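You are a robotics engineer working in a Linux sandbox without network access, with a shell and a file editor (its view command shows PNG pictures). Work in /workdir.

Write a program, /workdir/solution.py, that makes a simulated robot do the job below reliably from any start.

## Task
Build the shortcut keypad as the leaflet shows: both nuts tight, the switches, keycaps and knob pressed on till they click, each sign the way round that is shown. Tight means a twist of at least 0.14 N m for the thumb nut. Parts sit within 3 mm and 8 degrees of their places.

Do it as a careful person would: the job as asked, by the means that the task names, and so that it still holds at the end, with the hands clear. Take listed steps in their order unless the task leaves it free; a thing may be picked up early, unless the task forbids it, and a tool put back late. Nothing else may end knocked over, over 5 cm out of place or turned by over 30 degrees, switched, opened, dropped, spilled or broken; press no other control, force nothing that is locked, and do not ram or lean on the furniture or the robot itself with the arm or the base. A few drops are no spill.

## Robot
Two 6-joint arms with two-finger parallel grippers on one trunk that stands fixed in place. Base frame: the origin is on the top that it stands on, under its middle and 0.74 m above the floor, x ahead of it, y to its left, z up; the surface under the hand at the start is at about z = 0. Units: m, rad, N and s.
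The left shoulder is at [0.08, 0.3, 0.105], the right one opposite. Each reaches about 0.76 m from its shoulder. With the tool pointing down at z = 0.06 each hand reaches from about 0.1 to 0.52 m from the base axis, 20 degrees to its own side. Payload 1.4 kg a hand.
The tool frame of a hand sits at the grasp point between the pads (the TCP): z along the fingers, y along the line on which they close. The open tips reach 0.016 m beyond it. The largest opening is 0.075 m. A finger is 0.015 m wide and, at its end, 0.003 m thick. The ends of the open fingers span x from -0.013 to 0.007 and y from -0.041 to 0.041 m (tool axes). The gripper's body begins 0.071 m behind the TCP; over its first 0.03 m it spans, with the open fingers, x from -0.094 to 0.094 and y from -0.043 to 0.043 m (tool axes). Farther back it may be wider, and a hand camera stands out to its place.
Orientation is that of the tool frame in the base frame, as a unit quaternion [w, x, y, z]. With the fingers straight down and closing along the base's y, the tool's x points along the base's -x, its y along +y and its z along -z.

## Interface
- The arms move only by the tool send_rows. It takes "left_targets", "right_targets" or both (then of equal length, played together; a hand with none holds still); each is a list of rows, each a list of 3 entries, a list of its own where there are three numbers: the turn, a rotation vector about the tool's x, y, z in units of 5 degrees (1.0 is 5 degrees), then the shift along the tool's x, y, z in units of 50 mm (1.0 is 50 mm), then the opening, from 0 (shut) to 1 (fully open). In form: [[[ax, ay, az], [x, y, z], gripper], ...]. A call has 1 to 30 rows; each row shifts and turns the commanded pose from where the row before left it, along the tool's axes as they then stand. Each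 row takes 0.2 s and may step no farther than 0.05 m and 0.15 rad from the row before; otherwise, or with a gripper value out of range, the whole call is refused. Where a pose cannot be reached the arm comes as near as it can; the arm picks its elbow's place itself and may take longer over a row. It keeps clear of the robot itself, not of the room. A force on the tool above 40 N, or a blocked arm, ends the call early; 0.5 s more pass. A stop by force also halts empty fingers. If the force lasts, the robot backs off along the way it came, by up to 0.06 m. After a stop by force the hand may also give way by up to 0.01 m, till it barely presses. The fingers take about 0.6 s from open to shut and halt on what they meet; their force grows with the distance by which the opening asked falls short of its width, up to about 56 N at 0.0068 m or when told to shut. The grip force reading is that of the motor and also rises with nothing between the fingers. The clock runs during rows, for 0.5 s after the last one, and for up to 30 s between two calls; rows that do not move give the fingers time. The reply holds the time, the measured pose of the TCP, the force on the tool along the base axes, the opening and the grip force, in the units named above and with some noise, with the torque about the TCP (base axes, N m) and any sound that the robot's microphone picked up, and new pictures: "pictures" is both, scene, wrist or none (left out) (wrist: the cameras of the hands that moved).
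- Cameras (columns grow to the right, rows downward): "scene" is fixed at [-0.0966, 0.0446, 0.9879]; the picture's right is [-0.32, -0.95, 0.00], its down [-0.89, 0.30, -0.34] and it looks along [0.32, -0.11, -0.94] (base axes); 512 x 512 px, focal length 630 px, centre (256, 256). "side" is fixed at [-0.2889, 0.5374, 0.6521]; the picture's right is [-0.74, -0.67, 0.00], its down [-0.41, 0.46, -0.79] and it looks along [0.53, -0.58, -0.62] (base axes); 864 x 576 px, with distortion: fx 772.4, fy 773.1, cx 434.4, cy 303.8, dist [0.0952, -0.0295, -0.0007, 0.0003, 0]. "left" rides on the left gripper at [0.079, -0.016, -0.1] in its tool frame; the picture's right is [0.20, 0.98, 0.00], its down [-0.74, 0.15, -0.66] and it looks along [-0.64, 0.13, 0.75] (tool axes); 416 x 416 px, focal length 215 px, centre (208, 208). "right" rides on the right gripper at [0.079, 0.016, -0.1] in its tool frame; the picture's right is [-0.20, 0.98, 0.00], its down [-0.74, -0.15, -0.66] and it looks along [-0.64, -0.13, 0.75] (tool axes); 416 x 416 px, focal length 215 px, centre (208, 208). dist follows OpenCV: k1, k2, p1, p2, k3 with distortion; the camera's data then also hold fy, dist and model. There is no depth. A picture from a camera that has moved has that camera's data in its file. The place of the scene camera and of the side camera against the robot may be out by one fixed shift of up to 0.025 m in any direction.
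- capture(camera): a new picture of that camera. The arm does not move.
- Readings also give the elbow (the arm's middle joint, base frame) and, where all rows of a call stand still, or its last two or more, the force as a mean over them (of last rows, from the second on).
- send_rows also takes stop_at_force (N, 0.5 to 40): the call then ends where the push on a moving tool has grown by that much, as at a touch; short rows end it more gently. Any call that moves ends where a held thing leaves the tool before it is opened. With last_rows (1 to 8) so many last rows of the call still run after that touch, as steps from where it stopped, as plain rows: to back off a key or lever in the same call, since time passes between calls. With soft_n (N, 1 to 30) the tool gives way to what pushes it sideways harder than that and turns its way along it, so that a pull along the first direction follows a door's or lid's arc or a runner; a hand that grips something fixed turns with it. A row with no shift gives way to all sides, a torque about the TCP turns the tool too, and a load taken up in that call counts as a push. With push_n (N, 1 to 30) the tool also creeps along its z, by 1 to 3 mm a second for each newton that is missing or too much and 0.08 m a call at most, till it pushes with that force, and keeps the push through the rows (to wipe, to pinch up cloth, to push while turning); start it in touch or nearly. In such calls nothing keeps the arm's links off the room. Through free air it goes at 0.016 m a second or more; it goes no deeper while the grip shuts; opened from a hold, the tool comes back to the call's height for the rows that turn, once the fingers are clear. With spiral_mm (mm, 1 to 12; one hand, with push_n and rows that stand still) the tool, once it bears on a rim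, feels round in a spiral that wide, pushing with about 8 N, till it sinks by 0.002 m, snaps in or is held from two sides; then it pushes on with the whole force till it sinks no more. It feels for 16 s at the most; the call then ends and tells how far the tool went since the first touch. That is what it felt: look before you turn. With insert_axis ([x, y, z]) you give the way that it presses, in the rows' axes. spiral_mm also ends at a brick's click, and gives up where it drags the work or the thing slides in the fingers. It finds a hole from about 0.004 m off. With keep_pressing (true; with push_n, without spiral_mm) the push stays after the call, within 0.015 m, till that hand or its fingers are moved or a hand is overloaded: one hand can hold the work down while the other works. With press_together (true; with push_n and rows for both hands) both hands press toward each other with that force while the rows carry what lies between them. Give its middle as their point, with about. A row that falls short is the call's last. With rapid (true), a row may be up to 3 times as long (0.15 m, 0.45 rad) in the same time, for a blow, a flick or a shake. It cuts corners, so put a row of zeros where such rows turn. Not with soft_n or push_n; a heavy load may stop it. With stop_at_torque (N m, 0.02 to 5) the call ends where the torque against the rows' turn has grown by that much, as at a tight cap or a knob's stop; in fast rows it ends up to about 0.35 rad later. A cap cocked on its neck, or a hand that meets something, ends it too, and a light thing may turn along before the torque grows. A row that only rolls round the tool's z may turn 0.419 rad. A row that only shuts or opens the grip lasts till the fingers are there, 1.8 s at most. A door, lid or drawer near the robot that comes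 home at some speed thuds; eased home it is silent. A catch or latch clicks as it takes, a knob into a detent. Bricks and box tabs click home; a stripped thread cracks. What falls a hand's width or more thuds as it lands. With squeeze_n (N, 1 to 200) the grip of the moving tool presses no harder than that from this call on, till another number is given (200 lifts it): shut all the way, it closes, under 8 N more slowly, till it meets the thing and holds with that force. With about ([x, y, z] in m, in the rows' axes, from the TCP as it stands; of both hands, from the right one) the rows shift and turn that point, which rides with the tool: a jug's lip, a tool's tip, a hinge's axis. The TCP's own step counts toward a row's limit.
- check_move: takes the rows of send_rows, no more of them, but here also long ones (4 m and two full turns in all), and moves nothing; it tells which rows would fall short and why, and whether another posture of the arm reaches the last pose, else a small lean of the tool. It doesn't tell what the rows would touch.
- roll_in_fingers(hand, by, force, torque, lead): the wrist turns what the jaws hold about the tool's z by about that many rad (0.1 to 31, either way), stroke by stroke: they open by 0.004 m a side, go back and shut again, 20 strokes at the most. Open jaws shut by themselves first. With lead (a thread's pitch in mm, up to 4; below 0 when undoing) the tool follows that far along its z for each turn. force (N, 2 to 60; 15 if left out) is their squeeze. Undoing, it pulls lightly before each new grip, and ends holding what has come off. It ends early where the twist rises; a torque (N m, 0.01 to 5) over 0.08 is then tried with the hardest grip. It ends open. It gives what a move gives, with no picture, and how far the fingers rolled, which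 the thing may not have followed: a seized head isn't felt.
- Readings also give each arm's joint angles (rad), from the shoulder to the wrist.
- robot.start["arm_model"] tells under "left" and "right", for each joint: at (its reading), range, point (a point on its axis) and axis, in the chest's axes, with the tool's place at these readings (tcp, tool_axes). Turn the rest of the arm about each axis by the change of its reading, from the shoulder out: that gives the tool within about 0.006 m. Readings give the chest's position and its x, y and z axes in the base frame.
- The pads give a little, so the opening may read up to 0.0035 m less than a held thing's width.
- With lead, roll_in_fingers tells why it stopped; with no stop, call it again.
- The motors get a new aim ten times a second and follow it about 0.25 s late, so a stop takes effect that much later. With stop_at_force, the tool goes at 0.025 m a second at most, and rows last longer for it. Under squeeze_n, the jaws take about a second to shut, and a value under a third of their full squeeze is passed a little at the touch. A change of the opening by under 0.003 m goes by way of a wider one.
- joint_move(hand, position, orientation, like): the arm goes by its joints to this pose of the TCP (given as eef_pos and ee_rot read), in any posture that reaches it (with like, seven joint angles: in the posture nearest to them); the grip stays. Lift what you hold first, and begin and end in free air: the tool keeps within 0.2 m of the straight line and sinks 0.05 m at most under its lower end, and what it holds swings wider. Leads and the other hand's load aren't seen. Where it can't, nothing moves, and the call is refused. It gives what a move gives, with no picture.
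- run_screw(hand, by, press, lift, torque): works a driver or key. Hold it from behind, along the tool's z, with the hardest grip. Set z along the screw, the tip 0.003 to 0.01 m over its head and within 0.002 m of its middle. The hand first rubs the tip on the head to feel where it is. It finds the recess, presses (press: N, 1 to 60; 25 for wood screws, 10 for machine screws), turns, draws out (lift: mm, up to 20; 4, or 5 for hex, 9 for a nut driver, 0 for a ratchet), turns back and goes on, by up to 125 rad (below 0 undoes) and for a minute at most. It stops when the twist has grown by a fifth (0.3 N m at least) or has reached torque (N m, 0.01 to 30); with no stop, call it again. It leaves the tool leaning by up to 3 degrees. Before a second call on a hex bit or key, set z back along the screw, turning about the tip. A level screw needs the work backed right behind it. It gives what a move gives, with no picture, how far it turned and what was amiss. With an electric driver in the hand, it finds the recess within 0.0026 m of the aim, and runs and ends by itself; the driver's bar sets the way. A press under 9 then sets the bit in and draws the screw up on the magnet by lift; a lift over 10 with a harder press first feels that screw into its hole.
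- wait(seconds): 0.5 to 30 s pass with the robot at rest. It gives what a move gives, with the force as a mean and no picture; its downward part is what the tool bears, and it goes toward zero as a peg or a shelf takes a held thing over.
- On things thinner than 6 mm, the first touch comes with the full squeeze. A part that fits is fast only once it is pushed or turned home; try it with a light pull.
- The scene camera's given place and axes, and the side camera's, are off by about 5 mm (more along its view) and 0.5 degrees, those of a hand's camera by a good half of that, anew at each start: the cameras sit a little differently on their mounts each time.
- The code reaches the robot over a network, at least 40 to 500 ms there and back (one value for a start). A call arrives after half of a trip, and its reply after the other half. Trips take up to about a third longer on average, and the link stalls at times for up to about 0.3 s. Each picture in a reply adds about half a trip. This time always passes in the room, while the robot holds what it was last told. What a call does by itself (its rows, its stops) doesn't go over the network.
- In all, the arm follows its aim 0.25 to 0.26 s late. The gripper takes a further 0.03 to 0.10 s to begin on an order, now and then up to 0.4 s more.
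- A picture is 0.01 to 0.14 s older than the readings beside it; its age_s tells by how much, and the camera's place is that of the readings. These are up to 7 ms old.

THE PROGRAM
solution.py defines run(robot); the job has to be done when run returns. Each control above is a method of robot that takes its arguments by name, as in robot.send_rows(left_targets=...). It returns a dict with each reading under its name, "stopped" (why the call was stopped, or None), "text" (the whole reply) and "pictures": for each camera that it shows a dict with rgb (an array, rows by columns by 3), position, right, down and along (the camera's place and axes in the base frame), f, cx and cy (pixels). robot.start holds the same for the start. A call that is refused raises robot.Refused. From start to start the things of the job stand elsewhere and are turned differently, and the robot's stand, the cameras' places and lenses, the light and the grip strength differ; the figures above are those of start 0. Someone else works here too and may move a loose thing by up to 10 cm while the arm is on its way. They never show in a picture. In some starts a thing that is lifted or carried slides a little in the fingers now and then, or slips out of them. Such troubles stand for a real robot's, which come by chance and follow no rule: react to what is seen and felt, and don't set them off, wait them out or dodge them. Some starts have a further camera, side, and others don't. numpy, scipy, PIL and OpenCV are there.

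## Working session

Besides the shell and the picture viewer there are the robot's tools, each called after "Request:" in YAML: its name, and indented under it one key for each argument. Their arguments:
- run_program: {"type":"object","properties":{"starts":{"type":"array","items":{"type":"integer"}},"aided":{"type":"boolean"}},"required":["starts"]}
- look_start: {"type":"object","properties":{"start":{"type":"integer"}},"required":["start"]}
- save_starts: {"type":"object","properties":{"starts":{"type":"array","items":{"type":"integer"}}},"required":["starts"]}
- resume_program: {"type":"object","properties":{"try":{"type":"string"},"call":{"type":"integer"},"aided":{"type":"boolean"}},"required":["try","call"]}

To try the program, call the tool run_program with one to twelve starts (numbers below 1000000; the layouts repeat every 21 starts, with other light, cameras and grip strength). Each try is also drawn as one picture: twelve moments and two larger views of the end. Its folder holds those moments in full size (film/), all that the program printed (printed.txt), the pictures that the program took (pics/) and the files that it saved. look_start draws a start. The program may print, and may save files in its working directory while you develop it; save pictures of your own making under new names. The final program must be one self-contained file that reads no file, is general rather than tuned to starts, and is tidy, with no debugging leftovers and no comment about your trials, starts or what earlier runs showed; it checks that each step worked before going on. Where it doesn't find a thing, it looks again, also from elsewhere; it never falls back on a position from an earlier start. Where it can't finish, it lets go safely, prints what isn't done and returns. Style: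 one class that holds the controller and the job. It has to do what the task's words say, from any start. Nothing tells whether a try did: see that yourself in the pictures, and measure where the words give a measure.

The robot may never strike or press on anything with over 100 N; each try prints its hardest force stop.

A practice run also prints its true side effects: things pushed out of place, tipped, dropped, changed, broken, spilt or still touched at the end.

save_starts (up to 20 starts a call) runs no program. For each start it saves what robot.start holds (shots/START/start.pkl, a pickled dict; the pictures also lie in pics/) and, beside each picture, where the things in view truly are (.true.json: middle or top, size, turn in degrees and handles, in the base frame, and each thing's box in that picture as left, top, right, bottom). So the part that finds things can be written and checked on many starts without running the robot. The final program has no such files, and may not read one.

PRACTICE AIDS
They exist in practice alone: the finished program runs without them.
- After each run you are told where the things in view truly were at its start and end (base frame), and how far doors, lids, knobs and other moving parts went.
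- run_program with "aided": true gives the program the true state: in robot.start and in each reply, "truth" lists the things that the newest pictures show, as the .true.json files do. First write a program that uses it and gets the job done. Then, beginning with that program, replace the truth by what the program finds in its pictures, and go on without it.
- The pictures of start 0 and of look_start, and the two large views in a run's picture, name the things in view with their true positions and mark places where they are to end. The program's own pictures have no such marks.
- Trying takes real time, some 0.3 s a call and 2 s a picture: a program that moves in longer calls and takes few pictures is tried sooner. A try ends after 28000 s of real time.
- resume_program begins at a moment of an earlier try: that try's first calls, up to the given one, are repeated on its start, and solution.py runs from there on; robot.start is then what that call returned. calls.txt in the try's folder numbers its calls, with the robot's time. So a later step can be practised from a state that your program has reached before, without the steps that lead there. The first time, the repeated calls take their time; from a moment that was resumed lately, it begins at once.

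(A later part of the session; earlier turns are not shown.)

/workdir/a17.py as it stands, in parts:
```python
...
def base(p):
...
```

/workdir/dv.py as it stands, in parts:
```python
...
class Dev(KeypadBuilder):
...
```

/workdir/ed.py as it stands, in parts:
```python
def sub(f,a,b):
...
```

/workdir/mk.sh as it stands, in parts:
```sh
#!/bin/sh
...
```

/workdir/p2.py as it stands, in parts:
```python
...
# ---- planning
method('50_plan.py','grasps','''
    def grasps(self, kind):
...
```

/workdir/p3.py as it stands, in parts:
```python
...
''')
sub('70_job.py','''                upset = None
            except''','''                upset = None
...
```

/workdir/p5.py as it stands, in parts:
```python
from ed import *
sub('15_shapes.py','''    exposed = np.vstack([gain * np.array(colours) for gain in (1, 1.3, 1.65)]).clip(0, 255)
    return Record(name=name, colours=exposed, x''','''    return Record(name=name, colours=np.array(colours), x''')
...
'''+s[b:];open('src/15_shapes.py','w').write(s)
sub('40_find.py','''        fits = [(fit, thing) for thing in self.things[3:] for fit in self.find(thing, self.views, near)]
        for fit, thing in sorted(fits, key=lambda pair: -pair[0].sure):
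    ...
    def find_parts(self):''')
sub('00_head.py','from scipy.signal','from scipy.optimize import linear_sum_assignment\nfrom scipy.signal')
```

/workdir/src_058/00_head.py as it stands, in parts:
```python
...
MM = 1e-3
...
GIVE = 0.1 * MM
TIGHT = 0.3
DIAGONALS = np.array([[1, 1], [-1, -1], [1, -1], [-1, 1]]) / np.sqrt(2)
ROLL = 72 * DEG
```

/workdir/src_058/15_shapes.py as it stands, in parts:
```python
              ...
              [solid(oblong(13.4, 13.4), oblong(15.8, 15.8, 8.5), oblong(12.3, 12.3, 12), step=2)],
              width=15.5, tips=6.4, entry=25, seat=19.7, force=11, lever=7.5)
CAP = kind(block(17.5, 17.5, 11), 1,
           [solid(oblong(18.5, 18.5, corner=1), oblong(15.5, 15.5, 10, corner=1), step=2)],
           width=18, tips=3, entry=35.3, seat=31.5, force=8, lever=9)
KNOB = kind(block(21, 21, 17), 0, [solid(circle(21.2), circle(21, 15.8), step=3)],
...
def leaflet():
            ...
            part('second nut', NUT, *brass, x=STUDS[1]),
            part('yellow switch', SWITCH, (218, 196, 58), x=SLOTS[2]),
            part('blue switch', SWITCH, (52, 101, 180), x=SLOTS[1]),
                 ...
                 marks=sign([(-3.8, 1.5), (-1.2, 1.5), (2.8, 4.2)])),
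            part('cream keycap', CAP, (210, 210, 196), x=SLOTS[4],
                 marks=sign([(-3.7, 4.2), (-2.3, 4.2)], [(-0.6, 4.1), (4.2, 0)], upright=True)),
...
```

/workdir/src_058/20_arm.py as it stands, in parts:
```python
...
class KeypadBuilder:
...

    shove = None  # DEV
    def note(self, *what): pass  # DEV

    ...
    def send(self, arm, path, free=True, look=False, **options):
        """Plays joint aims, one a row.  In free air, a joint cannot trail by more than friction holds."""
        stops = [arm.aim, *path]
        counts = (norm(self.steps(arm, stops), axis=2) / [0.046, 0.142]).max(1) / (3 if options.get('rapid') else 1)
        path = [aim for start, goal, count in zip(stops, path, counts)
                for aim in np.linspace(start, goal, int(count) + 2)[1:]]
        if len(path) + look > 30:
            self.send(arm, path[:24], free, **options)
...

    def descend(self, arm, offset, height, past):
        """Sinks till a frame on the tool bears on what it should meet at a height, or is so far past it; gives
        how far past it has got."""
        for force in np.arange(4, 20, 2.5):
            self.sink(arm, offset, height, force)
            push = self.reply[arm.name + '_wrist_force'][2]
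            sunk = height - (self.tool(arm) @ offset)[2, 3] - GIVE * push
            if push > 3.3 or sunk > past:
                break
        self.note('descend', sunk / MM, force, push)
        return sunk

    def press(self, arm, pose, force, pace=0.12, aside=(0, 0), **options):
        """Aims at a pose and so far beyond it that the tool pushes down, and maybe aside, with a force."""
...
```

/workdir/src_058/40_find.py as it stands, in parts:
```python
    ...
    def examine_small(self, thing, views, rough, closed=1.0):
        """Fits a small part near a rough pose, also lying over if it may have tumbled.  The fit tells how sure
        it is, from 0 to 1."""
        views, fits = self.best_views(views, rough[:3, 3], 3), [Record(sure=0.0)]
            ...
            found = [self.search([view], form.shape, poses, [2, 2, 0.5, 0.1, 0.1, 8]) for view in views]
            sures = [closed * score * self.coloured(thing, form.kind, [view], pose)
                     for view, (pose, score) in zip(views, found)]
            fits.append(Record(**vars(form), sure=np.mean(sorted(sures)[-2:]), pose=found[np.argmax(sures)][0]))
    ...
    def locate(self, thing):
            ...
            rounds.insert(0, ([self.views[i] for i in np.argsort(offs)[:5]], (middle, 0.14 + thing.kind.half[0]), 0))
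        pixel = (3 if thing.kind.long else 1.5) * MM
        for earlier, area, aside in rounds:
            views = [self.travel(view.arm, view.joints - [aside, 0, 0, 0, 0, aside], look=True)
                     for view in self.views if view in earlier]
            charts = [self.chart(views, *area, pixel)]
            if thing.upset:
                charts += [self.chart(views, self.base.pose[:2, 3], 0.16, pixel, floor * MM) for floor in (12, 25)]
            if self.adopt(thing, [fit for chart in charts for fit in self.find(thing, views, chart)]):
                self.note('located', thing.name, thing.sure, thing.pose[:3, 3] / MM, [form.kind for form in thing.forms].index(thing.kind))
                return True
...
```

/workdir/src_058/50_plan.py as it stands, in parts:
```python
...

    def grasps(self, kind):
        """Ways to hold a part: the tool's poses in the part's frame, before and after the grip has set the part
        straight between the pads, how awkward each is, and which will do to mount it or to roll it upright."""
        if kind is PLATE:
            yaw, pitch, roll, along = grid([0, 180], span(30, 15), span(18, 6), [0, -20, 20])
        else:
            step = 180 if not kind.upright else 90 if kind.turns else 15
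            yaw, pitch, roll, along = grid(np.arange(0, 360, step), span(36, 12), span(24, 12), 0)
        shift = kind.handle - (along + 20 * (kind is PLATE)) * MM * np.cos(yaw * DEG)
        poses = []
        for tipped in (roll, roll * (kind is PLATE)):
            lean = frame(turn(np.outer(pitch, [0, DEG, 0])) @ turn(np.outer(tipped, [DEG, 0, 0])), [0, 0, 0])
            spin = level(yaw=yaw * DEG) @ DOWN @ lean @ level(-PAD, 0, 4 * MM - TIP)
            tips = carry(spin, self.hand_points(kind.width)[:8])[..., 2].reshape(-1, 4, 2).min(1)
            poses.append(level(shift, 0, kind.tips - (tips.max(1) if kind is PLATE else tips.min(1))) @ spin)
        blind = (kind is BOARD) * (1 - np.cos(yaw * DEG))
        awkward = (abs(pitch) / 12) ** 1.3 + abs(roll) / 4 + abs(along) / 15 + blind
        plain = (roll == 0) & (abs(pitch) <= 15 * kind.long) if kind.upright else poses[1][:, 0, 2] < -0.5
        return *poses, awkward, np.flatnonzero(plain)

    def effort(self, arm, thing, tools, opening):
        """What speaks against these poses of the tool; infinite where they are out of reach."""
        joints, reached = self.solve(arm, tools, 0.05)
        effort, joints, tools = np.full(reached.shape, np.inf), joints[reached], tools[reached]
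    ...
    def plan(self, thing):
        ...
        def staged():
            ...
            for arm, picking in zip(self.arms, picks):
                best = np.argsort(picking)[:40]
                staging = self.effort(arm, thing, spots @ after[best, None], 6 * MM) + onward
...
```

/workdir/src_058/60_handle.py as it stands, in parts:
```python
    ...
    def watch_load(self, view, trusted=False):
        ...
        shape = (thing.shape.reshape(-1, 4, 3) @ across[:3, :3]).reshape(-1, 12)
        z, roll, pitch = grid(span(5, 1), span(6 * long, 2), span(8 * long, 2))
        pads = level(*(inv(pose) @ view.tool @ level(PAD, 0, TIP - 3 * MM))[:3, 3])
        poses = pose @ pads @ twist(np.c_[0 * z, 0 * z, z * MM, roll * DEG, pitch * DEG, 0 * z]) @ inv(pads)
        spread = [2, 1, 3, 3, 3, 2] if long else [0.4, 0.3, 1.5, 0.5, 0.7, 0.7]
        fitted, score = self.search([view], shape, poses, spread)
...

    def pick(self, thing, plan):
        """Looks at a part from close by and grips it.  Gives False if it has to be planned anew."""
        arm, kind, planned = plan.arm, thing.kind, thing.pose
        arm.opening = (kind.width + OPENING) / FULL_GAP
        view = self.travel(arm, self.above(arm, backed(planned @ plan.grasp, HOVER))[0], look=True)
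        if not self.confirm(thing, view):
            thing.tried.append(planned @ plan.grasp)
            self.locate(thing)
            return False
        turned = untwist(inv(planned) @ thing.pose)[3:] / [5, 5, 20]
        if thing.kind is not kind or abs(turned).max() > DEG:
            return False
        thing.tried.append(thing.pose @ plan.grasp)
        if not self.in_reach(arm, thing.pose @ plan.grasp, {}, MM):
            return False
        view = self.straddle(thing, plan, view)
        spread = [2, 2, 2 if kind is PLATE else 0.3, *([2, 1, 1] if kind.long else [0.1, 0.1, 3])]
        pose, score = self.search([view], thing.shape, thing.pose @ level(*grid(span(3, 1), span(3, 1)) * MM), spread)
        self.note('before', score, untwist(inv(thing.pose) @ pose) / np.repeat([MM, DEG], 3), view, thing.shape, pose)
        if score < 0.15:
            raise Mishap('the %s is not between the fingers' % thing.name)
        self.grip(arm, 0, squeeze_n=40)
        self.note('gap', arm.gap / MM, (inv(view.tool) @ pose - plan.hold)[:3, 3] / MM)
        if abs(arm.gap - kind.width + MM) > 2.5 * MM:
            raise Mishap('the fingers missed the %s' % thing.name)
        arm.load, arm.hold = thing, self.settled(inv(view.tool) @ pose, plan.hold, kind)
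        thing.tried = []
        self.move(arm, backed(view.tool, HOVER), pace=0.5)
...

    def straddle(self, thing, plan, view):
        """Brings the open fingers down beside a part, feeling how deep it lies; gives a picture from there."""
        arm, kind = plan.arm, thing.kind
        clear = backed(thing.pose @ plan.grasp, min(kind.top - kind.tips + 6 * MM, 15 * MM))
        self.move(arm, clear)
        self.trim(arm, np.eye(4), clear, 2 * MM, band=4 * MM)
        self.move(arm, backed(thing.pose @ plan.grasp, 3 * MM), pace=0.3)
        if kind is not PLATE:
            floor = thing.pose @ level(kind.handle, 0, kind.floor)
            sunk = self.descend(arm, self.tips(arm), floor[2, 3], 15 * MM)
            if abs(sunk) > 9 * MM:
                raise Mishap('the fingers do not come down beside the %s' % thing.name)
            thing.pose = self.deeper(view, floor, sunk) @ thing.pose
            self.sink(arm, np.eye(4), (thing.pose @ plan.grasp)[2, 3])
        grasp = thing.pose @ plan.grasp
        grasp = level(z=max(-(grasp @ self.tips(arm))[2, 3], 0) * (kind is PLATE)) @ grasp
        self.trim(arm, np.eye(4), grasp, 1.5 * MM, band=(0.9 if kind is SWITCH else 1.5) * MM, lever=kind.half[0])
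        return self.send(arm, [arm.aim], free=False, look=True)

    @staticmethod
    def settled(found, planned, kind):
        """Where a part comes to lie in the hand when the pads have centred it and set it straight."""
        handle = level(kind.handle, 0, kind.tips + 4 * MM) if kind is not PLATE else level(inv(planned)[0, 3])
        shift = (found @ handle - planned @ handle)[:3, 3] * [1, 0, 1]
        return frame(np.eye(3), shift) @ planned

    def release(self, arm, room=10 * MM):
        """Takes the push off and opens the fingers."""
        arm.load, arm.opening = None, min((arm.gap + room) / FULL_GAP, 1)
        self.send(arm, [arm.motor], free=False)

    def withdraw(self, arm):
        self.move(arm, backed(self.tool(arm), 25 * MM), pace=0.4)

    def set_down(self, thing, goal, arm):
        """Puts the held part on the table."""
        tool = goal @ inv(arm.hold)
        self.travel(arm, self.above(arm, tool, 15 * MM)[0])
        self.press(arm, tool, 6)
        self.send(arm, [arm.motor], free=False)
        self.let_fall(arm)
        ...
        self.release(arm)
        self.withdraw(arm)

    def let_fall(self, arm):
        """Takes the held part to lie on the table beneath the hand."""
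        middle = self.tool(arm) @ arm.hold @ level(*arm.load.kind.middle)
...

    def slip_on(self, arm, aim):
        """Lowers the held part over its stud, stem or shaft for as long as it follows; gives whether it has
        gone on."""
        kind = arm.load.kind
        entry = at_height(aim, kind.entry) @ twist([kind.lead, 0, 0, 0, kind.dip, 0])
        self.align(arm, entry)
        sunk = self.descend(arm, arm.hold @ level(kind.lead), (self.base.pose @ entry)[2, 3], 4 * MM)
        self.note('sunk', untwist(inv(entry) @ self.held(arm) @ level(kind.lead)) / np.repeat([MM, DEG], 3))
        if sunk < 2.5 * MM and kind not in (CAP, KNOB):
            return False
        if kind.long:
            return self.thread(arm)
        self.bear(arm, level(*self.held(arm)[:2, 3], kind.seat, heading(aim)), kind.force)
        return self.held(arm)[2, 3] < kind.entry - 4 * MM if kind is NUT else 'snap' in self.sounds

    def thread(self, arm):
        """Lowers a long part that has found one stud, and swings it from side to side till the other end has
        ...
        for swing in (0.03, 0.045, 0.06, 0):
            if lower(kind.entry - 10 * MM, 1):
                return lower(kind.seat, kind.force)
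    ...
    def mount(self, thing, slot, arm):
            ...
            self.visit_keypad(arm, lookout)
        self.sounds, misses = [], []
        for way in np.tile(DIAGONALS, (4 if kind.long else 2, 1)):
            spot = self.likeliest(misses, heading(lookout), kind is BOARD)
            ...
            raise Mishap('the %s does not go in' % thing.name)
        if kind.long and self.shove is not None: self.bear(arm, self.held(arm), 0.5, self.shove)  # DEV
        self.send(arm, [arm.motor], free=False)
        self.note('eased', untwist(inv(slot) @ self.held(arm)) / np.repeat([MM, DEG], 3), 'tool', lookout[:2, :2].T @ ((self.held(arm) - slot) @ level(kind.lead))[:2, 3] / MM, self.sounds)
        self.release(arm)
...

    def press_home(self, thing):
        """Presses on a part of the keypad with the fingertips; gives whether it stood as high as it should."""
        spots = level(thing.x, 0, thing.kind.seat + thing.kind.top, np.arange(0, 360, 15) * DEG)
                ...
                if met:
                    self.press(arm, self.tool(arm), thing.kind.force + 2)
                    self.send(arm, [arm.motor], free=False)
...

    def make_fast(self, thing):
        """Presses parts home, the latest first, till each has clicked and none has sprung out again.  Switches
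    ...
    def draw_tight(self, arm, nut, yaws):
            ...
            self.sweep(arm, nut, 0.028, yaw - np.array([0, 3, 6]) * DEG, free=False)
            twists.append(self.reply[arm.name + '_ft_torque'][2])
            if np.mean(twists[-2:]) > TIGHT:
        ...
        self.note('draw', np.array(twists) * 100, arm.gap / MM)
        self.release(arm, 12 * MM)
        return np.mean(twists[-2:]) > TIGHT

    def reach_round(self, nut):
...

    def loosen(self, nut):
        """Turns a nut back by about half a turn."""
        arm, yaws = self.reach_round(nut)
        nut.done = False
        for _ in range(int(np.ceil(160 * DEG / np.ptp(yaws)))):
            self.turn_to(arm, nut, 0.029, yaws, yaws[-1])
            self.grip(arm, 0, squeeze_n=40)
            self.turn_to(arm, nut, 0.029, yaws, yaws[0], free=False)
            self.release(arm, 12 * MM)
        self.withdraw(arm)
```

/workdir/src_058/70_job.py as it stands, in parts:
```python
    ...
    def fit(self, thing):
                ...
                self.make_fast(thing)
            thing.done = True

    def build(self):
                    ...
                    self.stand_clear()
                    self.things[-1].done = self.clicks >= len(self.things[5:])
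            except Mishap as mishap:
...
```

```bash
cd /workdir; cat ed.py
cat > v1.py <<'E'
from ed import *
sub('src/20_arm.py','''        stops = [arm.aim, *path]
        counts = (norm(self.steps(arm, stops), axis=2) / [0.046, 0.142]).max(1) / (3 if options.get('rapid') else 1)
        path = [aim for start, goal, count in zip(stops, path, counts)
                for aim in np.linspace(start, goal, int(count) + 2)[1:]]
''','''        longest = np.array([0.046, 0.142]) * (3 if options.get('rapid') else 1)
        for _ in range(3):
            counts = (norm(self.steps(arm, [arm.aim, *path]), axis=2) / longest).max(1)
            path = [aim for start, goal, count in zip([arm.aim, *path], path, counts)
                    for aim in np.linspace(start, goal, int(count) + 2)[1:]]
''')
method('src/20_arm.py','trim','''    def trim(self, arm, goal, tolerance, band, offset=np.eye(4), rise=0.0, lever=0.0):
        """Nudges single joints past their friction till a frame on the tool is at a goal, or would sink onto it
        from a rise.  The height has to be right within a band, and a turn about z counts by how far it moves
        the end of the lever."""
        for _ in range(10):
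            joints = self.landing(arm, offset, goal[2, 3]) if rise else arm.link
            pose, jacobian = self.tool(arm, joints) @ offset, self.jacobian(arm, joints, offset)
            error = np.r_[(goal - pose)[:3, 3], 0, 0, wrap(heading(goal) - heading(pose))]
            askew = abs(error[5]) * lever > 2 * tolerance
            step, used = np.zeros(6), [0, 1, 2] + [5] * bool(askew)
            if askew or norm(error[:2]) > tolerance or abs(error[2]) > band:
                step[used] = np.linalg.solve(jacobian[np.ix_(used, used)], error[used])
                step[:3] *= abs(step[:3]) * norm(jacobian[:3, :3].T / [tolerance, tolerance, band], axis=1) > 0.7
            if rise:
                lift = self.landing(arm, offset, goal[2, 3] + rise, arm.link + step * [1, 0, 1, 1, 1, 1])[1] - arm.link[1]
                step[1] = lift * (abs(lift * jacobian[2, 1]) > band)
            way, lag = np.sign(step), arm.aim - arm.motor
            self.note('  trim', error[[0, 1, 2, 5]] / MM, step / MM, lag / MM)
            if not step.any() or (way * lag > 2.2 * STICK).any():
                break
            slack = way * (arm.link - arm.motor) + BACKLASH
            nudge = np.maximum(way * lag + np.maximum(0.6 * abs(step), 0.3 * SLIDE), SLIDE + slack + abs(step))
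            self.send(arm, [arm.motor + np.where(step, way * nudge, lag * [1, 0.3, 0.3, 0.3, 0.3, 0.3])], free=False)
''')
method('src/20_arm.py','descend','''    def descend(self, arm, offset, height, past):
        """Sinks till a frame on the tool bears on what it should meet at a height, or is so far past it, or
        something clicks; gives how far past it has got."""
        heard = len(self.sounds)
        for force in np.arange(4, 20, 2.5):
            self.sink(arm, offset, height, force)
            push = self.reply[arm.name + '_wrist_force'][2]
            sunk = height - (self.tool(arm) @ offset)[2, 3] - GIVE * push
            if push > 3.3 or sunk > past or 'snap' in self.sounds[heard:]:
                break
        self.note('descend', sunk / MM, force, push)
        return sunk
''')
E
python v1.py; grep -n "self.trim(" src/*.py
```

```text
def sub(f,a,b):
    f='/workdir/src/'+f;s=open(f).read(); assert s.count(a)==1,(f,s.count(a),a); open(f,'w').write(s.replace(a,b))
def method(f,name,new):
    """replace a method (with its decorator) by new text"""
    import re
    f='/workdir/src/'+f;s=open(f).read();m=re.search(r'(    @staticmethod\n)?    def %s\(.*?\n(?=\n    (def |@|# ---)|\n\ndef |\Z)'%name,s,re.S);assert m,name
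    open(f,'w').write(s[:m.start()]+(new.strip('\n')+'\n' if new else '')+s[m.end()+(not new):])
src/60_handle.py:138:        self.trim(arm, np.eye(4), clear, 2 * MM, band=4 * MM)
src/60_handle.py:149:        self.trim(arm, np.eye(4), grasp, 1.5 * MM, band=(0.9 if kind is SWITCH else 1.5) * MM, lever=kind.half[0])
src/60_handle.py:193:        self.trim(arm, TIPS, goal, 1.2 * MM, 8 * MM, 4 * MM)
src/60_handle.py:218:        self.trim(arm, lead, self.base.pose @ pose, 0.4 * MM, rise, 0.4 * rise, kind.lever)
src/60_handle.py:408:        self.trim(arm, np.eye(4), over, 1.5 * MM, band=4 * MM)Traceback (most recent call last):
  File "/workdir/v1.py", line 2, in <module>
    sub('src/20_arm.py','''        stops = [arm.aim, *path]
    ~~~^^^^^^^^^^^^^^^^^^^^^^^^^^^^^^^^^^^^^^^^^^^^^^^^^^^^
            counts = (norm(self.steps(arm, stops), axis=2) / [0.046, 0.142]).max(1) / (3 if options.get('rapid') else 1)
            ^^^^^^^^^^^^^^^^^^^^^^^^^^^^^^^^^^^^^^^^^^^^^^^^^^^^^^^^^^^^^^^^^^^^^^^^^^^^^^^^^^^^^^^^^^^^^^^^^^^^^^^^^^^^
    ...<6 lines>...
                        for aim in np.linspace(start, goal, int(count) + 2)[1:]]
                        ^^^^^^^^^^^^^^^^^^^^^^^^^^^^^^^^^^^^^^^^^^^^^^^^^^^^^^^^
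    ''')
    ^^^^
  File "/workdir/ed.py", line 2, in sub
    f='/workdir/src/'+f;s=open(f).read(); assert s.count(a)==1,(f,s.count(a),a); open(f,'w').write(s.replace(a,b))
                          ~~~~^^^
FileNotFoundError: [Errno 2] No such file or directory: '/workdir/src/src/20_arm.py'
```

```bash
cd /workdir; sed -i "s#'src/#'#g" v1.py; python v1.py; cat > v2.py <<'E'
from ed import *
# ---- planning: off-face yaws, low tips for grips that only move a part
method('50_plan.py','grasps','''    def grasps(self, kind):
        """Ways to hold a part: the tool's poses in the part's frame, before and after the grip has set the part
        straight between the pads, how awkward each is, and which will do to mount it or to roll it upright."""
        if kind is PLATE:
            yaw, pitch, roll, along = grid([0, 180], span(30, 15), span(18, 6), [0, -20, 20])
        else:
            yaws = np.arange(0, 360, 180 if not kind.upright else 90 if kind.long else 15)
            yaws = yaws[(yaws % 90 != 45) | (kind.turns == 0)]
            yaw, pitch, roll, along = grid(yaws, span(36, 12), span(12, 12), 0)
        square = np.round(yaw / 90) * 90 if kind.turns else yaw
        plain = (roll == 0) & (abs(pitch) <= 15 * kind.long) & (yaw == square)
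        height = np.where(plain | kind.long, kind.tips, 1.5 * MM)
        shift = kind.handle - (along + 20 * (kind is PLATE)) * MM * np.cos(yaw * DEG)
        poses = []
        for spun, tipped in (yaw, roll), (square, roll * (kind is PLATE)):
            lean = frame(turn(np.outer(pitch, [0, DEG, 0])) @ turn(np.outer(tipped, [DEG, 0, 0])), [0, 0, 0])
            spin = level(yaw=spun * DEG) @ DOWN @ lean @ level(-PAD, 0, 4 * MM - TIP)
            tips = carry(spin, self.hand_points(kind.width)[:8])[..., 2].reshape(-1, 4, 2).min(1)
            poses.append(level(shift, 0, height - (tips.max(1) if kind is PLATE else tips.min(1))) @ spin)
        blind = (kind is BOARD) * (1 - np.cos(yaw * DEG))
        awkward = (abs(pitch) / 12) ** 1.3 + abs(roll) / 4 + abs(along) / 15 + abs(yaw - square) / 12 + blind
        return *poses, awkward, np.flatnonzero(plain if kind.upright else poses[1][:, 0, 2] < -0.5)
''')
sub('50_plan.py','best = np.argsort(picking)[:40]','best = np.argsort(picking)[:80]')
# ---- picking
method('60_handle.py','tips','''    def lowest_tip(self, arm, tool):
        return carry(tool, self.hand_points(arm.gap)[:8])[:, 2].min()
''')
method('60_handle.py','pick','''    def pick(self, thing, plan):
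        """Looks at a part from close by and grips it.  Gives False if it has to be planned anew."""
        arm, kind, planned = plan.arm, thing.kind, thing.pose
        breadth = kind.width * (abs(plan.grasp[:2, 1]).sum() if kind.turns and not kind.long else 1)
        arm.opening = (breadth + OPENING) / FULL_GAP
        view = self.travel(arm, self.above(arm, backed(planned @ plan.grasp, HOVER))[0], look=True)
        if not self.confirm(thing, view):
            thing.tried.append(planned @ plan.grasp)
            self.locate(thing)
            return False
        turned = untwist(inv(planned) @ thing.pose)[3:] / [5, 5, 20]
        if thing.kind is not kind or abs(turned).max() > DEG:
            return False
        thing.tried.append(thing.pose @ plan.grasp)
        if not self.in_reach(arm, thing.pose @ plan.grasp, {}, MM):
            return False
        self.straddle(thing, plan, view)
        self.centre(thing, plan)
        self.grip(arm, 0, squeeze_n=FIRM)
        self.note('gap', arm.gap / MM, (inv(self.tool(arm)) @ thing.pose - plan.hold)[:3, 3] / MM)
        if abs(arm.gap - kind.width + MM) > 2.5 * MM:
            raise Mishap('the fingers missed the %s' % thing.name)
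        arm.load, arm.hold = thing, self.settled(inv(self.tool(arm)) @ thing.pose, plan.hold, kind)
        thing.tried = []
        self.move(arm, backed(self.tool(arm), HOVER), pace=0.5)
        return True
''')
method('60_handle.py','straddle','''    def straddle(self, thing, plan, view):
        """Brings the open fingers down beside a part, and feels how deep it lies."""
        arm, kind, grasp = plan.arm, thing.kind, thing.pose @ plan.grasp
        clear = backed(grasp, min(kind.top - self.lowest_tip(arm, plan.grasp) + 6 * MM, 18 * MM))
        self.move(arm, clear)
        self.trim(arm, clear, 2 * MM, 4 * MM)
        self.move(arm, backed(grasp, 3 * MM), pace=0.3)
        if kind is not PLATE:
            floor = thing.pose @ level(kind.handle, 0, kind.floor)
            for depth in np.arange(0, 13, 3) * MM:
                self.press(arm, level(z=floor[2, 3] - depth - self.lowest_tip(arm, grasp)) @ grasp, 4, pace=0.09)
                push = self.reply[arm.name + '_wrist_force'][2]
                if push > 3.3:
                    break
            sunk = floor[2, 3] - self.lowest_tip(arm, self.tool(arm)) - GIVE * push
            self.note('felt', sunk / MM, depth / MM, push, (self.tool(arm) - grasp)[:2, 3] / MM)
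            if abs(sunk) > 9 * MM:
                raise Mishap('the fingers do not come down beside the %s' % thing.name)
            thing.pose = self.deeper(view, floor, sunk) @ thing.pose
            self.move(arm, thing.pose @ plan.grasp, pace=0.3)

    def centre(self, thing, plan):
        """Moves the open fingers till a picture shows the part midway between them."""
        arm, kind = plan.arm, thing.kind
        spread = [2, 2, 2 if kind is PLATE else 0.3, *([2, 1, 1] if kind.long else [0.1, 0.1, 3])]
        for _ in range(3):
            expected, grasp = thing.pose, thing.pose @ plan.grasp
            grasp = level(z=max(-self.lowest_tip(arm, grasp), 0) * (kind is PLATE)) @ grasp
            self.trim(arm, grasp, 1.5 * MM, (0.9 if kind is SWITCH else 1.5) * MM, lever=kind.half[0])
            view = self.send(arm, [arm.aim], free=False, look=True)
            poses = expected @ level(*grid(span(3, 1), span(3, 1)) * MM)
            thing.pose, score = self.search([view], thing.shape, poses, spread)
            miss = untwist(inv(thing.pose @ inv(expected) @ grasp) @ view.tool)
            self.note('before', score, miss / np.repeat([MM, DEG], 3), view, thing.shape, thing.pose)
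            if score < 0.15 or norm(miss[3:5]) > 8 * DEG:
                break
            if (abs(miss[:3]) < np.array([8, 5, 4] if kind is PLATE else [2.6, 4.5, 2.6]) * MM).all():
                return
        raise Mishap('the %s is not between the fingers' % thing.name)
''')
sub('60_handle.py',"self.trim(arm, TIPS, goal, 1.2 * MM, 8 * MM, 4 * MM)","self.trim(arm, goal, 1.2 * MM, 4 * MM, TIPS, 8 * MM)")
sub('60_handle.py',"self.trim(arm, lead, self.base.pose @ pose, 0.4 * MM, rise, 0.4 * rise, kind.lever)","self.trim(arm, self.base.pose @ pose, 0.4 * MM, 0.4 * rise, lead, rise, kind.lever)")
sub('60_handle.py',"self.trim(arm, np.eye(4), over, 1.5 * MM, band=4 * MM)","self.trim(arm, over, 1.5 * MM, 4 * MM)")
sub('60_handle.py',"z, roll, pitch = grid(span(5, 1), span(6 * long, 2), span(8 * long, 2))","z, roll, pitch = grid(np.arange(-5 if long else -3, 6), span(6 * long, 2), span(8 * long, 2))")
sub('60_handle.py',"[0.4, 0.3, 1.5, 0.5, 0.7, 0.7]","[0.5, 0.3, 1, 0.5, 0.7, 0.7]")
sub('00_head.py',"TIGHT = 0.3\n","TIGHT = 0.27\nFIRM = 40\nLIGHT = 4\n")
# ---- mounting
method('60_handle.py','slip_on','''    def slip_on(self, arm, aim):
        """Lowers the held part over its stud, stem or shaft for as long as it follows; gives whether it has
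        gone on."""
        kind = arm.load.kind
        entry, lead = at_height(aim, kind.entry) @ twist([kind.lead, 0, 0, 0, kind.dip, 0]), arm.hold @ level(kind.lead)
        self.align(arm, entry)
        sunk = self.descend(arm, lead, (self.base.pose @ entry)[2, 3], (8 if kind is CAP else 4) * MM)
        self.note('sunk', untwist(inv(entry) @ self.held(arm) @ level(kind.lead)) / np.repeat([MM, DEG], 3), self.reply[arm.name + '_finger_force'])
        if sunk < 2.5 * MM and kind not in (CAP, KNOB):
            return False
        if kind.long:
            return self.thread(arm, heading(aim))
        if 'snap' not in self.sounds:
            self.bear(arm, level(*self.held(arm)[:2, 3], kind.seat, heading(aim)), kind.force)
        return self.held(arm)[2, 3] < kind.entry - 4 * MM if kind is NUT else 'snap' in self.sounds
''')
method('60_handle.py','thread','''    def thread(self, arm, yaw):
        """Lowers a long part that has found one stud, and swings it from side to side till the other end has
        found its own; gives whether both ends have gone down over their studs."""
        kind, lead = arm.load.kind, level(arm.load.kind.lead)

        def lower(height, force):
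            pose = level(*(self.held(arm) @ lead)[:2, 3], height, yaw) @ inv(lead)
            self.watch_load(self.bear(arm, pose, force, look=True))
            ends = carry(self.held(arm), np.outer(STUDS, [MM, 0, 0]))
            self.note('ends', ends.ravel() / MM)
            return ends[:, 2].max() < height + 5 * MM, np.ptp(ends[:, 1]) < 8 * MM

        for swing in (0.03, 0.045, 0.06, 0):
            down, straight = lower(kind.entry - 9 * MM, 1)
            if down:
                return straight and all(lower(kind.seat, kind.force))
            if swing:
                spin = np.linalg.solve(self.jacobian(arm, arm.link, arm.hold @ lead), [0, 0, 0, 0, 0, swing])
                self.send(arm, arm.aim + np.outer(np.sin(np.linspace(0, 4 * np.pi, 29)), spin), free=False)
        return False
''')
sub('60_handle.py','''        self.sounds, misses = [], []
''','''        if kind is CAP:
            self.grip(arm, 0, squeeze_n=self.light)
        self.sounds, misses = [], []
''')
sub('60_handle.py','''        if kind.long and self.shove is not None: self.bear(arm, self.held(arm), 0.5, self.shove)  # DEV
        self.send(arm, [arm.motor], free=False)
''','''        self.mounted(thing, arm)  # DEV
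        if kind is not CAP:
            self.send(arm, [arm.motor], free=False)
''')
sub('20_arm.py',"    shove = None  # DEV\n","    light = LIGHT  # DEV\n    def mounted(self, thing, arm): pass  # DEV\n")
sub('15_shapes.py',"entry=35.3, seat=31.5, force=8","entry=35.3, seat=31.5, force=4")
sub('15_shapes.py',"width=15.5, tips=6.4","width=15.5, tips=6.2")
sub('60_handle.py','''    def press_home(self, thing):
''','''    def press_home(self, thing, force=13):
''')
sub('60_handle.py',"self.press(arm, self.tool(arm), thing.kind.force + 2)","self.press(arm, self.tool(arm), force)")
method('60_handle.py','make_fast','''    def unlatched(self):
        """How many parts on the keypad have not clicked, or have sprung out again."""
        return max(sum(thing.slot is not None for thing in self.things[5:]) - self.clicks, 0)

    def make_fast(self, thing):
        """Presses a part home till it has clicked and none has sprung out again.  Switches spring out where the
        nuts clamp the plate off its middle, so these are eased while the switch sets it right."""
        for attempt in range(5):
            if not self.unlatched():
                self.sprung = False
                return
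            nuts = self.nuts if self.sprung and thing.kind is SWITCH else []
            self.note('make_fast', self.unlatched(), len(nuts))
            for nut in nuts:
                self.loosen(nut)
            self.sprung = False
            if not self.press_home(thing, 18 if attempt else 13) or (attempt and 'snap' not in self.sounds):
                thing.slot = None
                raise Mishap('the %s does not sit in its place' % thing.name)
            if self.unlatched() and 'snap' in self.sounds and not self.sprung:
                if thing.kind is CAP:
                    return self.take_off(thing)
                self.press_all()
            for nut in nuts:
                self.tighten(nut)
        raise Stuck('the %s keeps springing out' % thing.name)

    def press_all(self):
        """Presses on each part that lies uppermost, till the one that has come loose clicks."""
        for thing in {thing.x: thing for thing in self.things[5:] if thing.slot is not None}.values():
            if self.unlatched() and not self.press_home(thing):
                thing.slot, thing.done, thing.upset = None, False, True
                raise Mishap('the %s does not sit in its place' % thing.name)
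        if self.unlatched() and not self.sprung:
            print('Something was heard to spring out, but every part sits firmly.')
            self.clicks += self.unlatched()

    def take_off(self, cap):
        """Takes a keycap off a switch that has come loose beneath it, as that will not click through the cap."""
        plan = self.plan(cap)
        arm, arm.hold = plan.arm, plan.hold
        self.touch(arm, level(cap.x, 0, CAP.seat + CAP.top, heading(cap.slot @ plan.grasp @ TIPS)))
        self.move(arm, backed(self.tool(arm), 8 * MM), pace=0.3)
        self.grip(arm, CAP.width + 12 * MM)
        self.move(arm, cap.pose @ plan.grasp, pace=0.3)
        self.trim(arm, cap.pose @ plan.grasp, MM, MM)
        self.grip(arm, 0, squeeze_n=FIRM)
        arm.load, arm.hold = cap, self.settled(inv(self.tool(arm)) @ cap.pose, plan.hold, CAP)
        self.unlatch(arm)
        cap.slot, self.sprung = None, False
        next(thing for thing in self.things[5:] if thing.x == cap.x).done = False
        self.put_aside(arm)
''')
sub('60_handle.py','''    def let_fall(self, arm):''','''    def put_aside(self, arm):
        """Lifts the held part and puts it down on a free spot."""
        self.withdraw(arm)
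        spots = self.free_spots(arm.load)
        self.set_down(arm.load, spots[self.effort(arm, arm.load, spots @ inv(arm.hold), 6 * MM).argmin()], arm)

    def let_fall(self, arm):''')
sub('70_job.py','''            self.withdraw(arm)
            spots = self.free_spots(thing)
            return self.set_down(thing, spots[self.effort(arm, thing, spots @ inv(arm.hold), 6 * MM).argmin()], arm)
''','''            return self.put_aside(arm)
''')
sub('70_job.py',"            thing.done = True\n","            thing.done = thing.slot is not None\n")
sub('70_job.py',"self.things[-1].done = self.clicks >= len(self.things[5:])","self.things[-1].done = not self.unlatched()")
# ---- nuts
sub('60_handle.py','''        self.grip(arm, 0, squeeze_n=40)
        for yaw in np.arange(start, max(start - 100 * DEG, yaws[-1]) + 6 * DEG, -6 * DEG):
            self.sweep(arm, nut, 0.028, yaw - np.array([0, 3, 6]) * DEG, free=False)
''','''        self.grip(arm, 0, squeeze_n=FIRM)
        for yaw in np.arange(start, max(start - 100 * DEG, yaws[-1]) + 5 * DEG, -5 * DEG):
            self.sweep(arm, nut, 0.028, yaw - np.array([0, 2.5, 5]) * DEG, free=False)
''')
method('60_handle.py','loosen','''    def loosen(self, nut):
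        """Turns a nut back till it is clear of the plate, slowly at first and with the hardest grip."""
        eased = 0
        for _ in range(6):
            arm, yaws = self.reach_round(nut)
            start, nut.done = max(yaws.mean() - 45 * DEG, yaws[-1]), False
            self.turn_to(arm, nut, 0.030, yaws, start)
            self.trim(arm, self.stroke_poses(nut, 0.029, start), 1.2 * MM, 2 * MM)
            self.grip(arm, 0, squeeze_n=200)
            self.sweep(arm, nut, 0.029, start + np.arange(0, 41, 4) * DEG, free=False, stop_at_torque=2)
            if not self.reply['stopped']:
                self.turn_to(arm, nut, 0.029, yaws, yaws[0], free=False, stop_at_torque=2)
            if not self.reply['stopped'] and arm.gap > NUT.width - 5 * MM:
                eased += yaws[0] - start
            self.note('loosen', eased / DEG, arm.gap / MM, self.reply['stopped'])
            self.grip(arm, NUT.width + 12 * MM)
            self.withdraw(arm)
            if eased > 110 * DEG:
                return
        raise Stuck('the %s does not come loose' % nut.name)
''')
# ---- finding
sub('40_find.py','''        """Fits a small part near a rough pose, also lying over if it may have tumbled.  The fit tells how sure
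        it is, from 0 to 1."""''','''        """Fits a small part near a rough pose, also lying otherwise than thought if it may have tumbled.  The
        fit tells how sure it is, from 0 to 1."""''')
sub('40_find.py','''            sures = [closed * score * self.coloured(thing, form.kind, [view], pose)
''','''            prior = closed * (1 if form.kind is thing.kind else 0.86)
            sures = [prior * score * self.coloured(thing, form.kind, [view], pose)
''')
sub('40_find.py','''            charts = [self.chart(views, *area, pixel)]
            if thing.upset:
                charts += [self.chart(views, self.base.pose[:2, 3], 0.16, pixel, floor * MM) for floor in (12, 25)]
            if self.adopt(thing, [fit for chart in charts for fit in self.find(thing, views, chart)]):
''','''            fits = self.find(thing, views, self.chart(views, *area, pixel))
            if thing.upset and all(fit.sure < 0.3 for fit in fits):
                fits += self.find_on_keypad(thing, views, pixel)
            if self.adopt(thing, fits):
''')
sub('40_find.py','''        pixel = (3 if thing.kind.long else 1.5) * MM
        for earlier''','''        pixel = (3 if thing.kind.long else 1.5) * MM
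        if thing.upset:
            vars(thing).update(vars(thing.forms[0]))
        for earlier''')
sub('40_find.py','''    @staticmethod
    def adopt(''','''    def find_on_keypad(self, thing, views, pixel):
        """All that may be a dropped part on the keypad, where edges and colours easily mislead."""
        charts = [self.chart(views, self.base.pose[:2, 3], 0.16, pixel, floor * MM) for floor in (12, 25)]
        fits = [fit for chart in charts for fit in self.find(thing, views, chart)]
        for fit in fits:
            fit.sure *= 0.8
        return [fit for fit in fits if fit.sure > 0.24 and all(
            norm((fit.pose - other.pose)[:2, 3]) > 13 * MM for other in self.things[3:] if other.slot is not None)]

    @staticmethod
    def adopt(''')
E
python v2.py; ./mk.sh; grep -n "def set_down" -A14 src/60_handle.py; cat fake.py | head -60
```

```text
183:    def set_down(self, thing, goal, arm):
184-        """Puts the held part on the table."""
185-        tool = goal @ inv(arm.hold)
186-        self.travel(arm, self.above(arm, tool, 15 * MM)[0])
187-        self.press(arm, tool, 6)
188-        self.send(arm, [arm.motor], free=False)
189-        self.let_fall(arm)
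190-        if goal[2, 2] < 0.5:
191-            vars(thing).update(vars(thing.forms[0]))
192-        self.release(arm)
193-        self.withdraw(arm)
194-
195-    def put_aside(self, arm):
196-        """Lifts the held part and puts it down on a free spot."""
197-        self.withdraw(arm)
# replay a run's survey offline:  b=replay(run)
from dv import *
import json
from PIL import Image
class Fake:
    Refused=RuntimeError
    def __init__(s,run):
        s.d=glob.glob('/workdir/runs/'+run)[0];s.L=pickle.load(open(s.d+'/log.pkl','rb'));s.i=0;s.P=sorted(glob.glob(s.d+'/pics/*.png'));s.log=[0]
        s.start=dict(s.L[0][2],pictures={n:s.pic(s.d+'/pics/000_%s.png'%n) for n in('left','right')});s.P=[p for p in s.P if '/000_' not in p]
    def pic(s,p): return dict(json.load(open(p[:-3]+'json')),rgb=np.array(Image.open(p).convert('RGB')))
    def send_rows(s,**k):
        s.i+=1;n,k0,r=s.L[s.i];r=dict(r)
        if k0.get('pictures')=='wrist': p=s.P.pop(0);r['pictures']={p.split('_')[-1][:-4]:s.pic(p)}
        return r
def replay(run):
    b=KeypadBuilder(Fake(run));b.survey();print(b.calibrate());return b
```

```bash
cd /workdir; cat > v3.py <<'E'
from ed import *
sub('60_handle.py',"lower(kind.entry - 9 * MM, 1)","lower(kind.entry - 10 * MM, 1)")
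sub('60_handle.py',"np.ptp(ends[:, 1]) < 8 * MM","np.ptp(ends[:, 1]) < 12 * MM")
sub('60_handle.py',"self.move(arm, backed(self.tool(arm), 25 * MM), pace=0.4)","self.move(arm, backed(self.tool(arm), 25 * MM), pace=0.4, squeeze_n=FIRM)")
sub('60_handle.py','''free=False, stop_at_torque=2)
            if not self.reply['stopped']:
                self.turn_to(arm, nut, 0.029, yaws, yaws[0], free=False, stop_at_torque=2)''','''free=False, stop_at_torque=1)
            if not self.reply['stopped']:
                self.turn_to(arm, nut, 0.029, yaws, yaws[0], free=False, stop_at_torque=1)''')
sub('60_handle.py','''            self.grip(arm, NUT.width + 12 * MM)
            self.withdraw(arm)
            if eased''','''            self.release(arm, 12 * MM)
            self.withdraw(arm)
            if eased''')
E
python v3.py; ./mk.sh; cat > solution.py <<'E'
import sys,os;sys.path.insert(0,'/workdir')
from dv import *
S=int(os.getcwd().split('start')[-1])
class Exp(Dev):
    limit=1450;provoked=False;hard=False;waited=False
    def mount(s,thing,slot,arm):
        s.light=[3,6][(S+s.things.index(thing))%2]
        if thing.name=='cream keycap' and not s.provoked: s.light=40
        if thing.kind is CAP: s.note('light',s.light)
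        Dev.mount(s,thing,slot,arm)
    def rock(s,arm,vec,angles):
        n,aim=len(s.sounds),arm.aim.copy()
        spin=np.linalg.solve(s.jacobian(arm,arm.link,arm.hold),[0,0,0,*(s.base.pose[:3,:3]@vec*DEG)])
        for a in angles:
            s.send(arm,np.linspace(arm.aim,aim+a*spin,4)[1:],free=False)
            T=np.array(s.reply[arm.name+'_ft_torque']);s.note('rock',vec,a,T*100,np.array(s.reply[arm.name+'_wrist_force']),s.sounds[n:])
            if 'pop' in s.sounds[n:] or abs(T[2])>.45: break
        s.send(arm,np.linspace(arm.aim,aim,4)[1:],free=False)
        return 'pop' in s.sounds[n:]
    def mounted(s,thing,arm):
        if thing.name=='yellow switch' and S%2 and not s.waited:
            s.waited=True;s.note('holding',s.sounds)
            for _ in range(3): s.send(arm,[arm.aim]*29,free=False)
        if thing.name=='cream keycap' and not s.provoked:
            s.provoked=True
            if 'pop' not in s.sounds: s.bear(arm,level(*s.held(arm)[:2,3],CAP.seat,heading(s.held(arm))),8)
            if 'pop' not in s.sounds: s.rock(arm,[0,1,0],[1,-1,2,-2,3,-3])
    def take_off(s,cap):
        if not s.hard and S%2==0:
            s.hard=True;s.press_home(cap,28)
            if not s.unlatched(): s.note('HARD PRESS DID IT');return
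        Dev.take_off(s,cap)
    def unlatch(s,arm):
        V=[[0,0,1],[1,0,0],[0,1,0]];k=S%3
        for vec in V[k:]+V[:k]:
            if s.rock(arm,vec,[2,4,6,9,12]): return
def run(robot): session(robot,Exp)
E
cat > u2.py <<'E'
from dv import *
b=object.__new__(KeypadBuilder)
for k in (BOARD,PLATE,NUT,SWITCH,CAP,KNOB,CAP.tumbled[0],CAP.tumbled[1]):
    bf,af,aw,pl=b.grasps(k);print(len(bf),len(pl),np.round(bf[pl[0],:3,3]*1e3,1),aw.max())
E
python u2.py; cp -r src src_059
```

```text
84 12 [56.4  0.  19. ] 9.171167510947729
210 18 [-24.2   0.   12.1] 9.124288844168927
504 24 [-1.3  0.  19.2] 7.171167510947728
420 4 [-1.3  0.  21.4] 9.671167510947729
420 4 [-1.3  0.  18.2] 9.671167510947729
504 24 [-1.3  0.  20.2] 7.171167510947728
42 6 [ 5.4 -2.3 20.2] 7.171167510947728
42 6 [ 5.4 -2.3 20.2] 7.171167510947728
```

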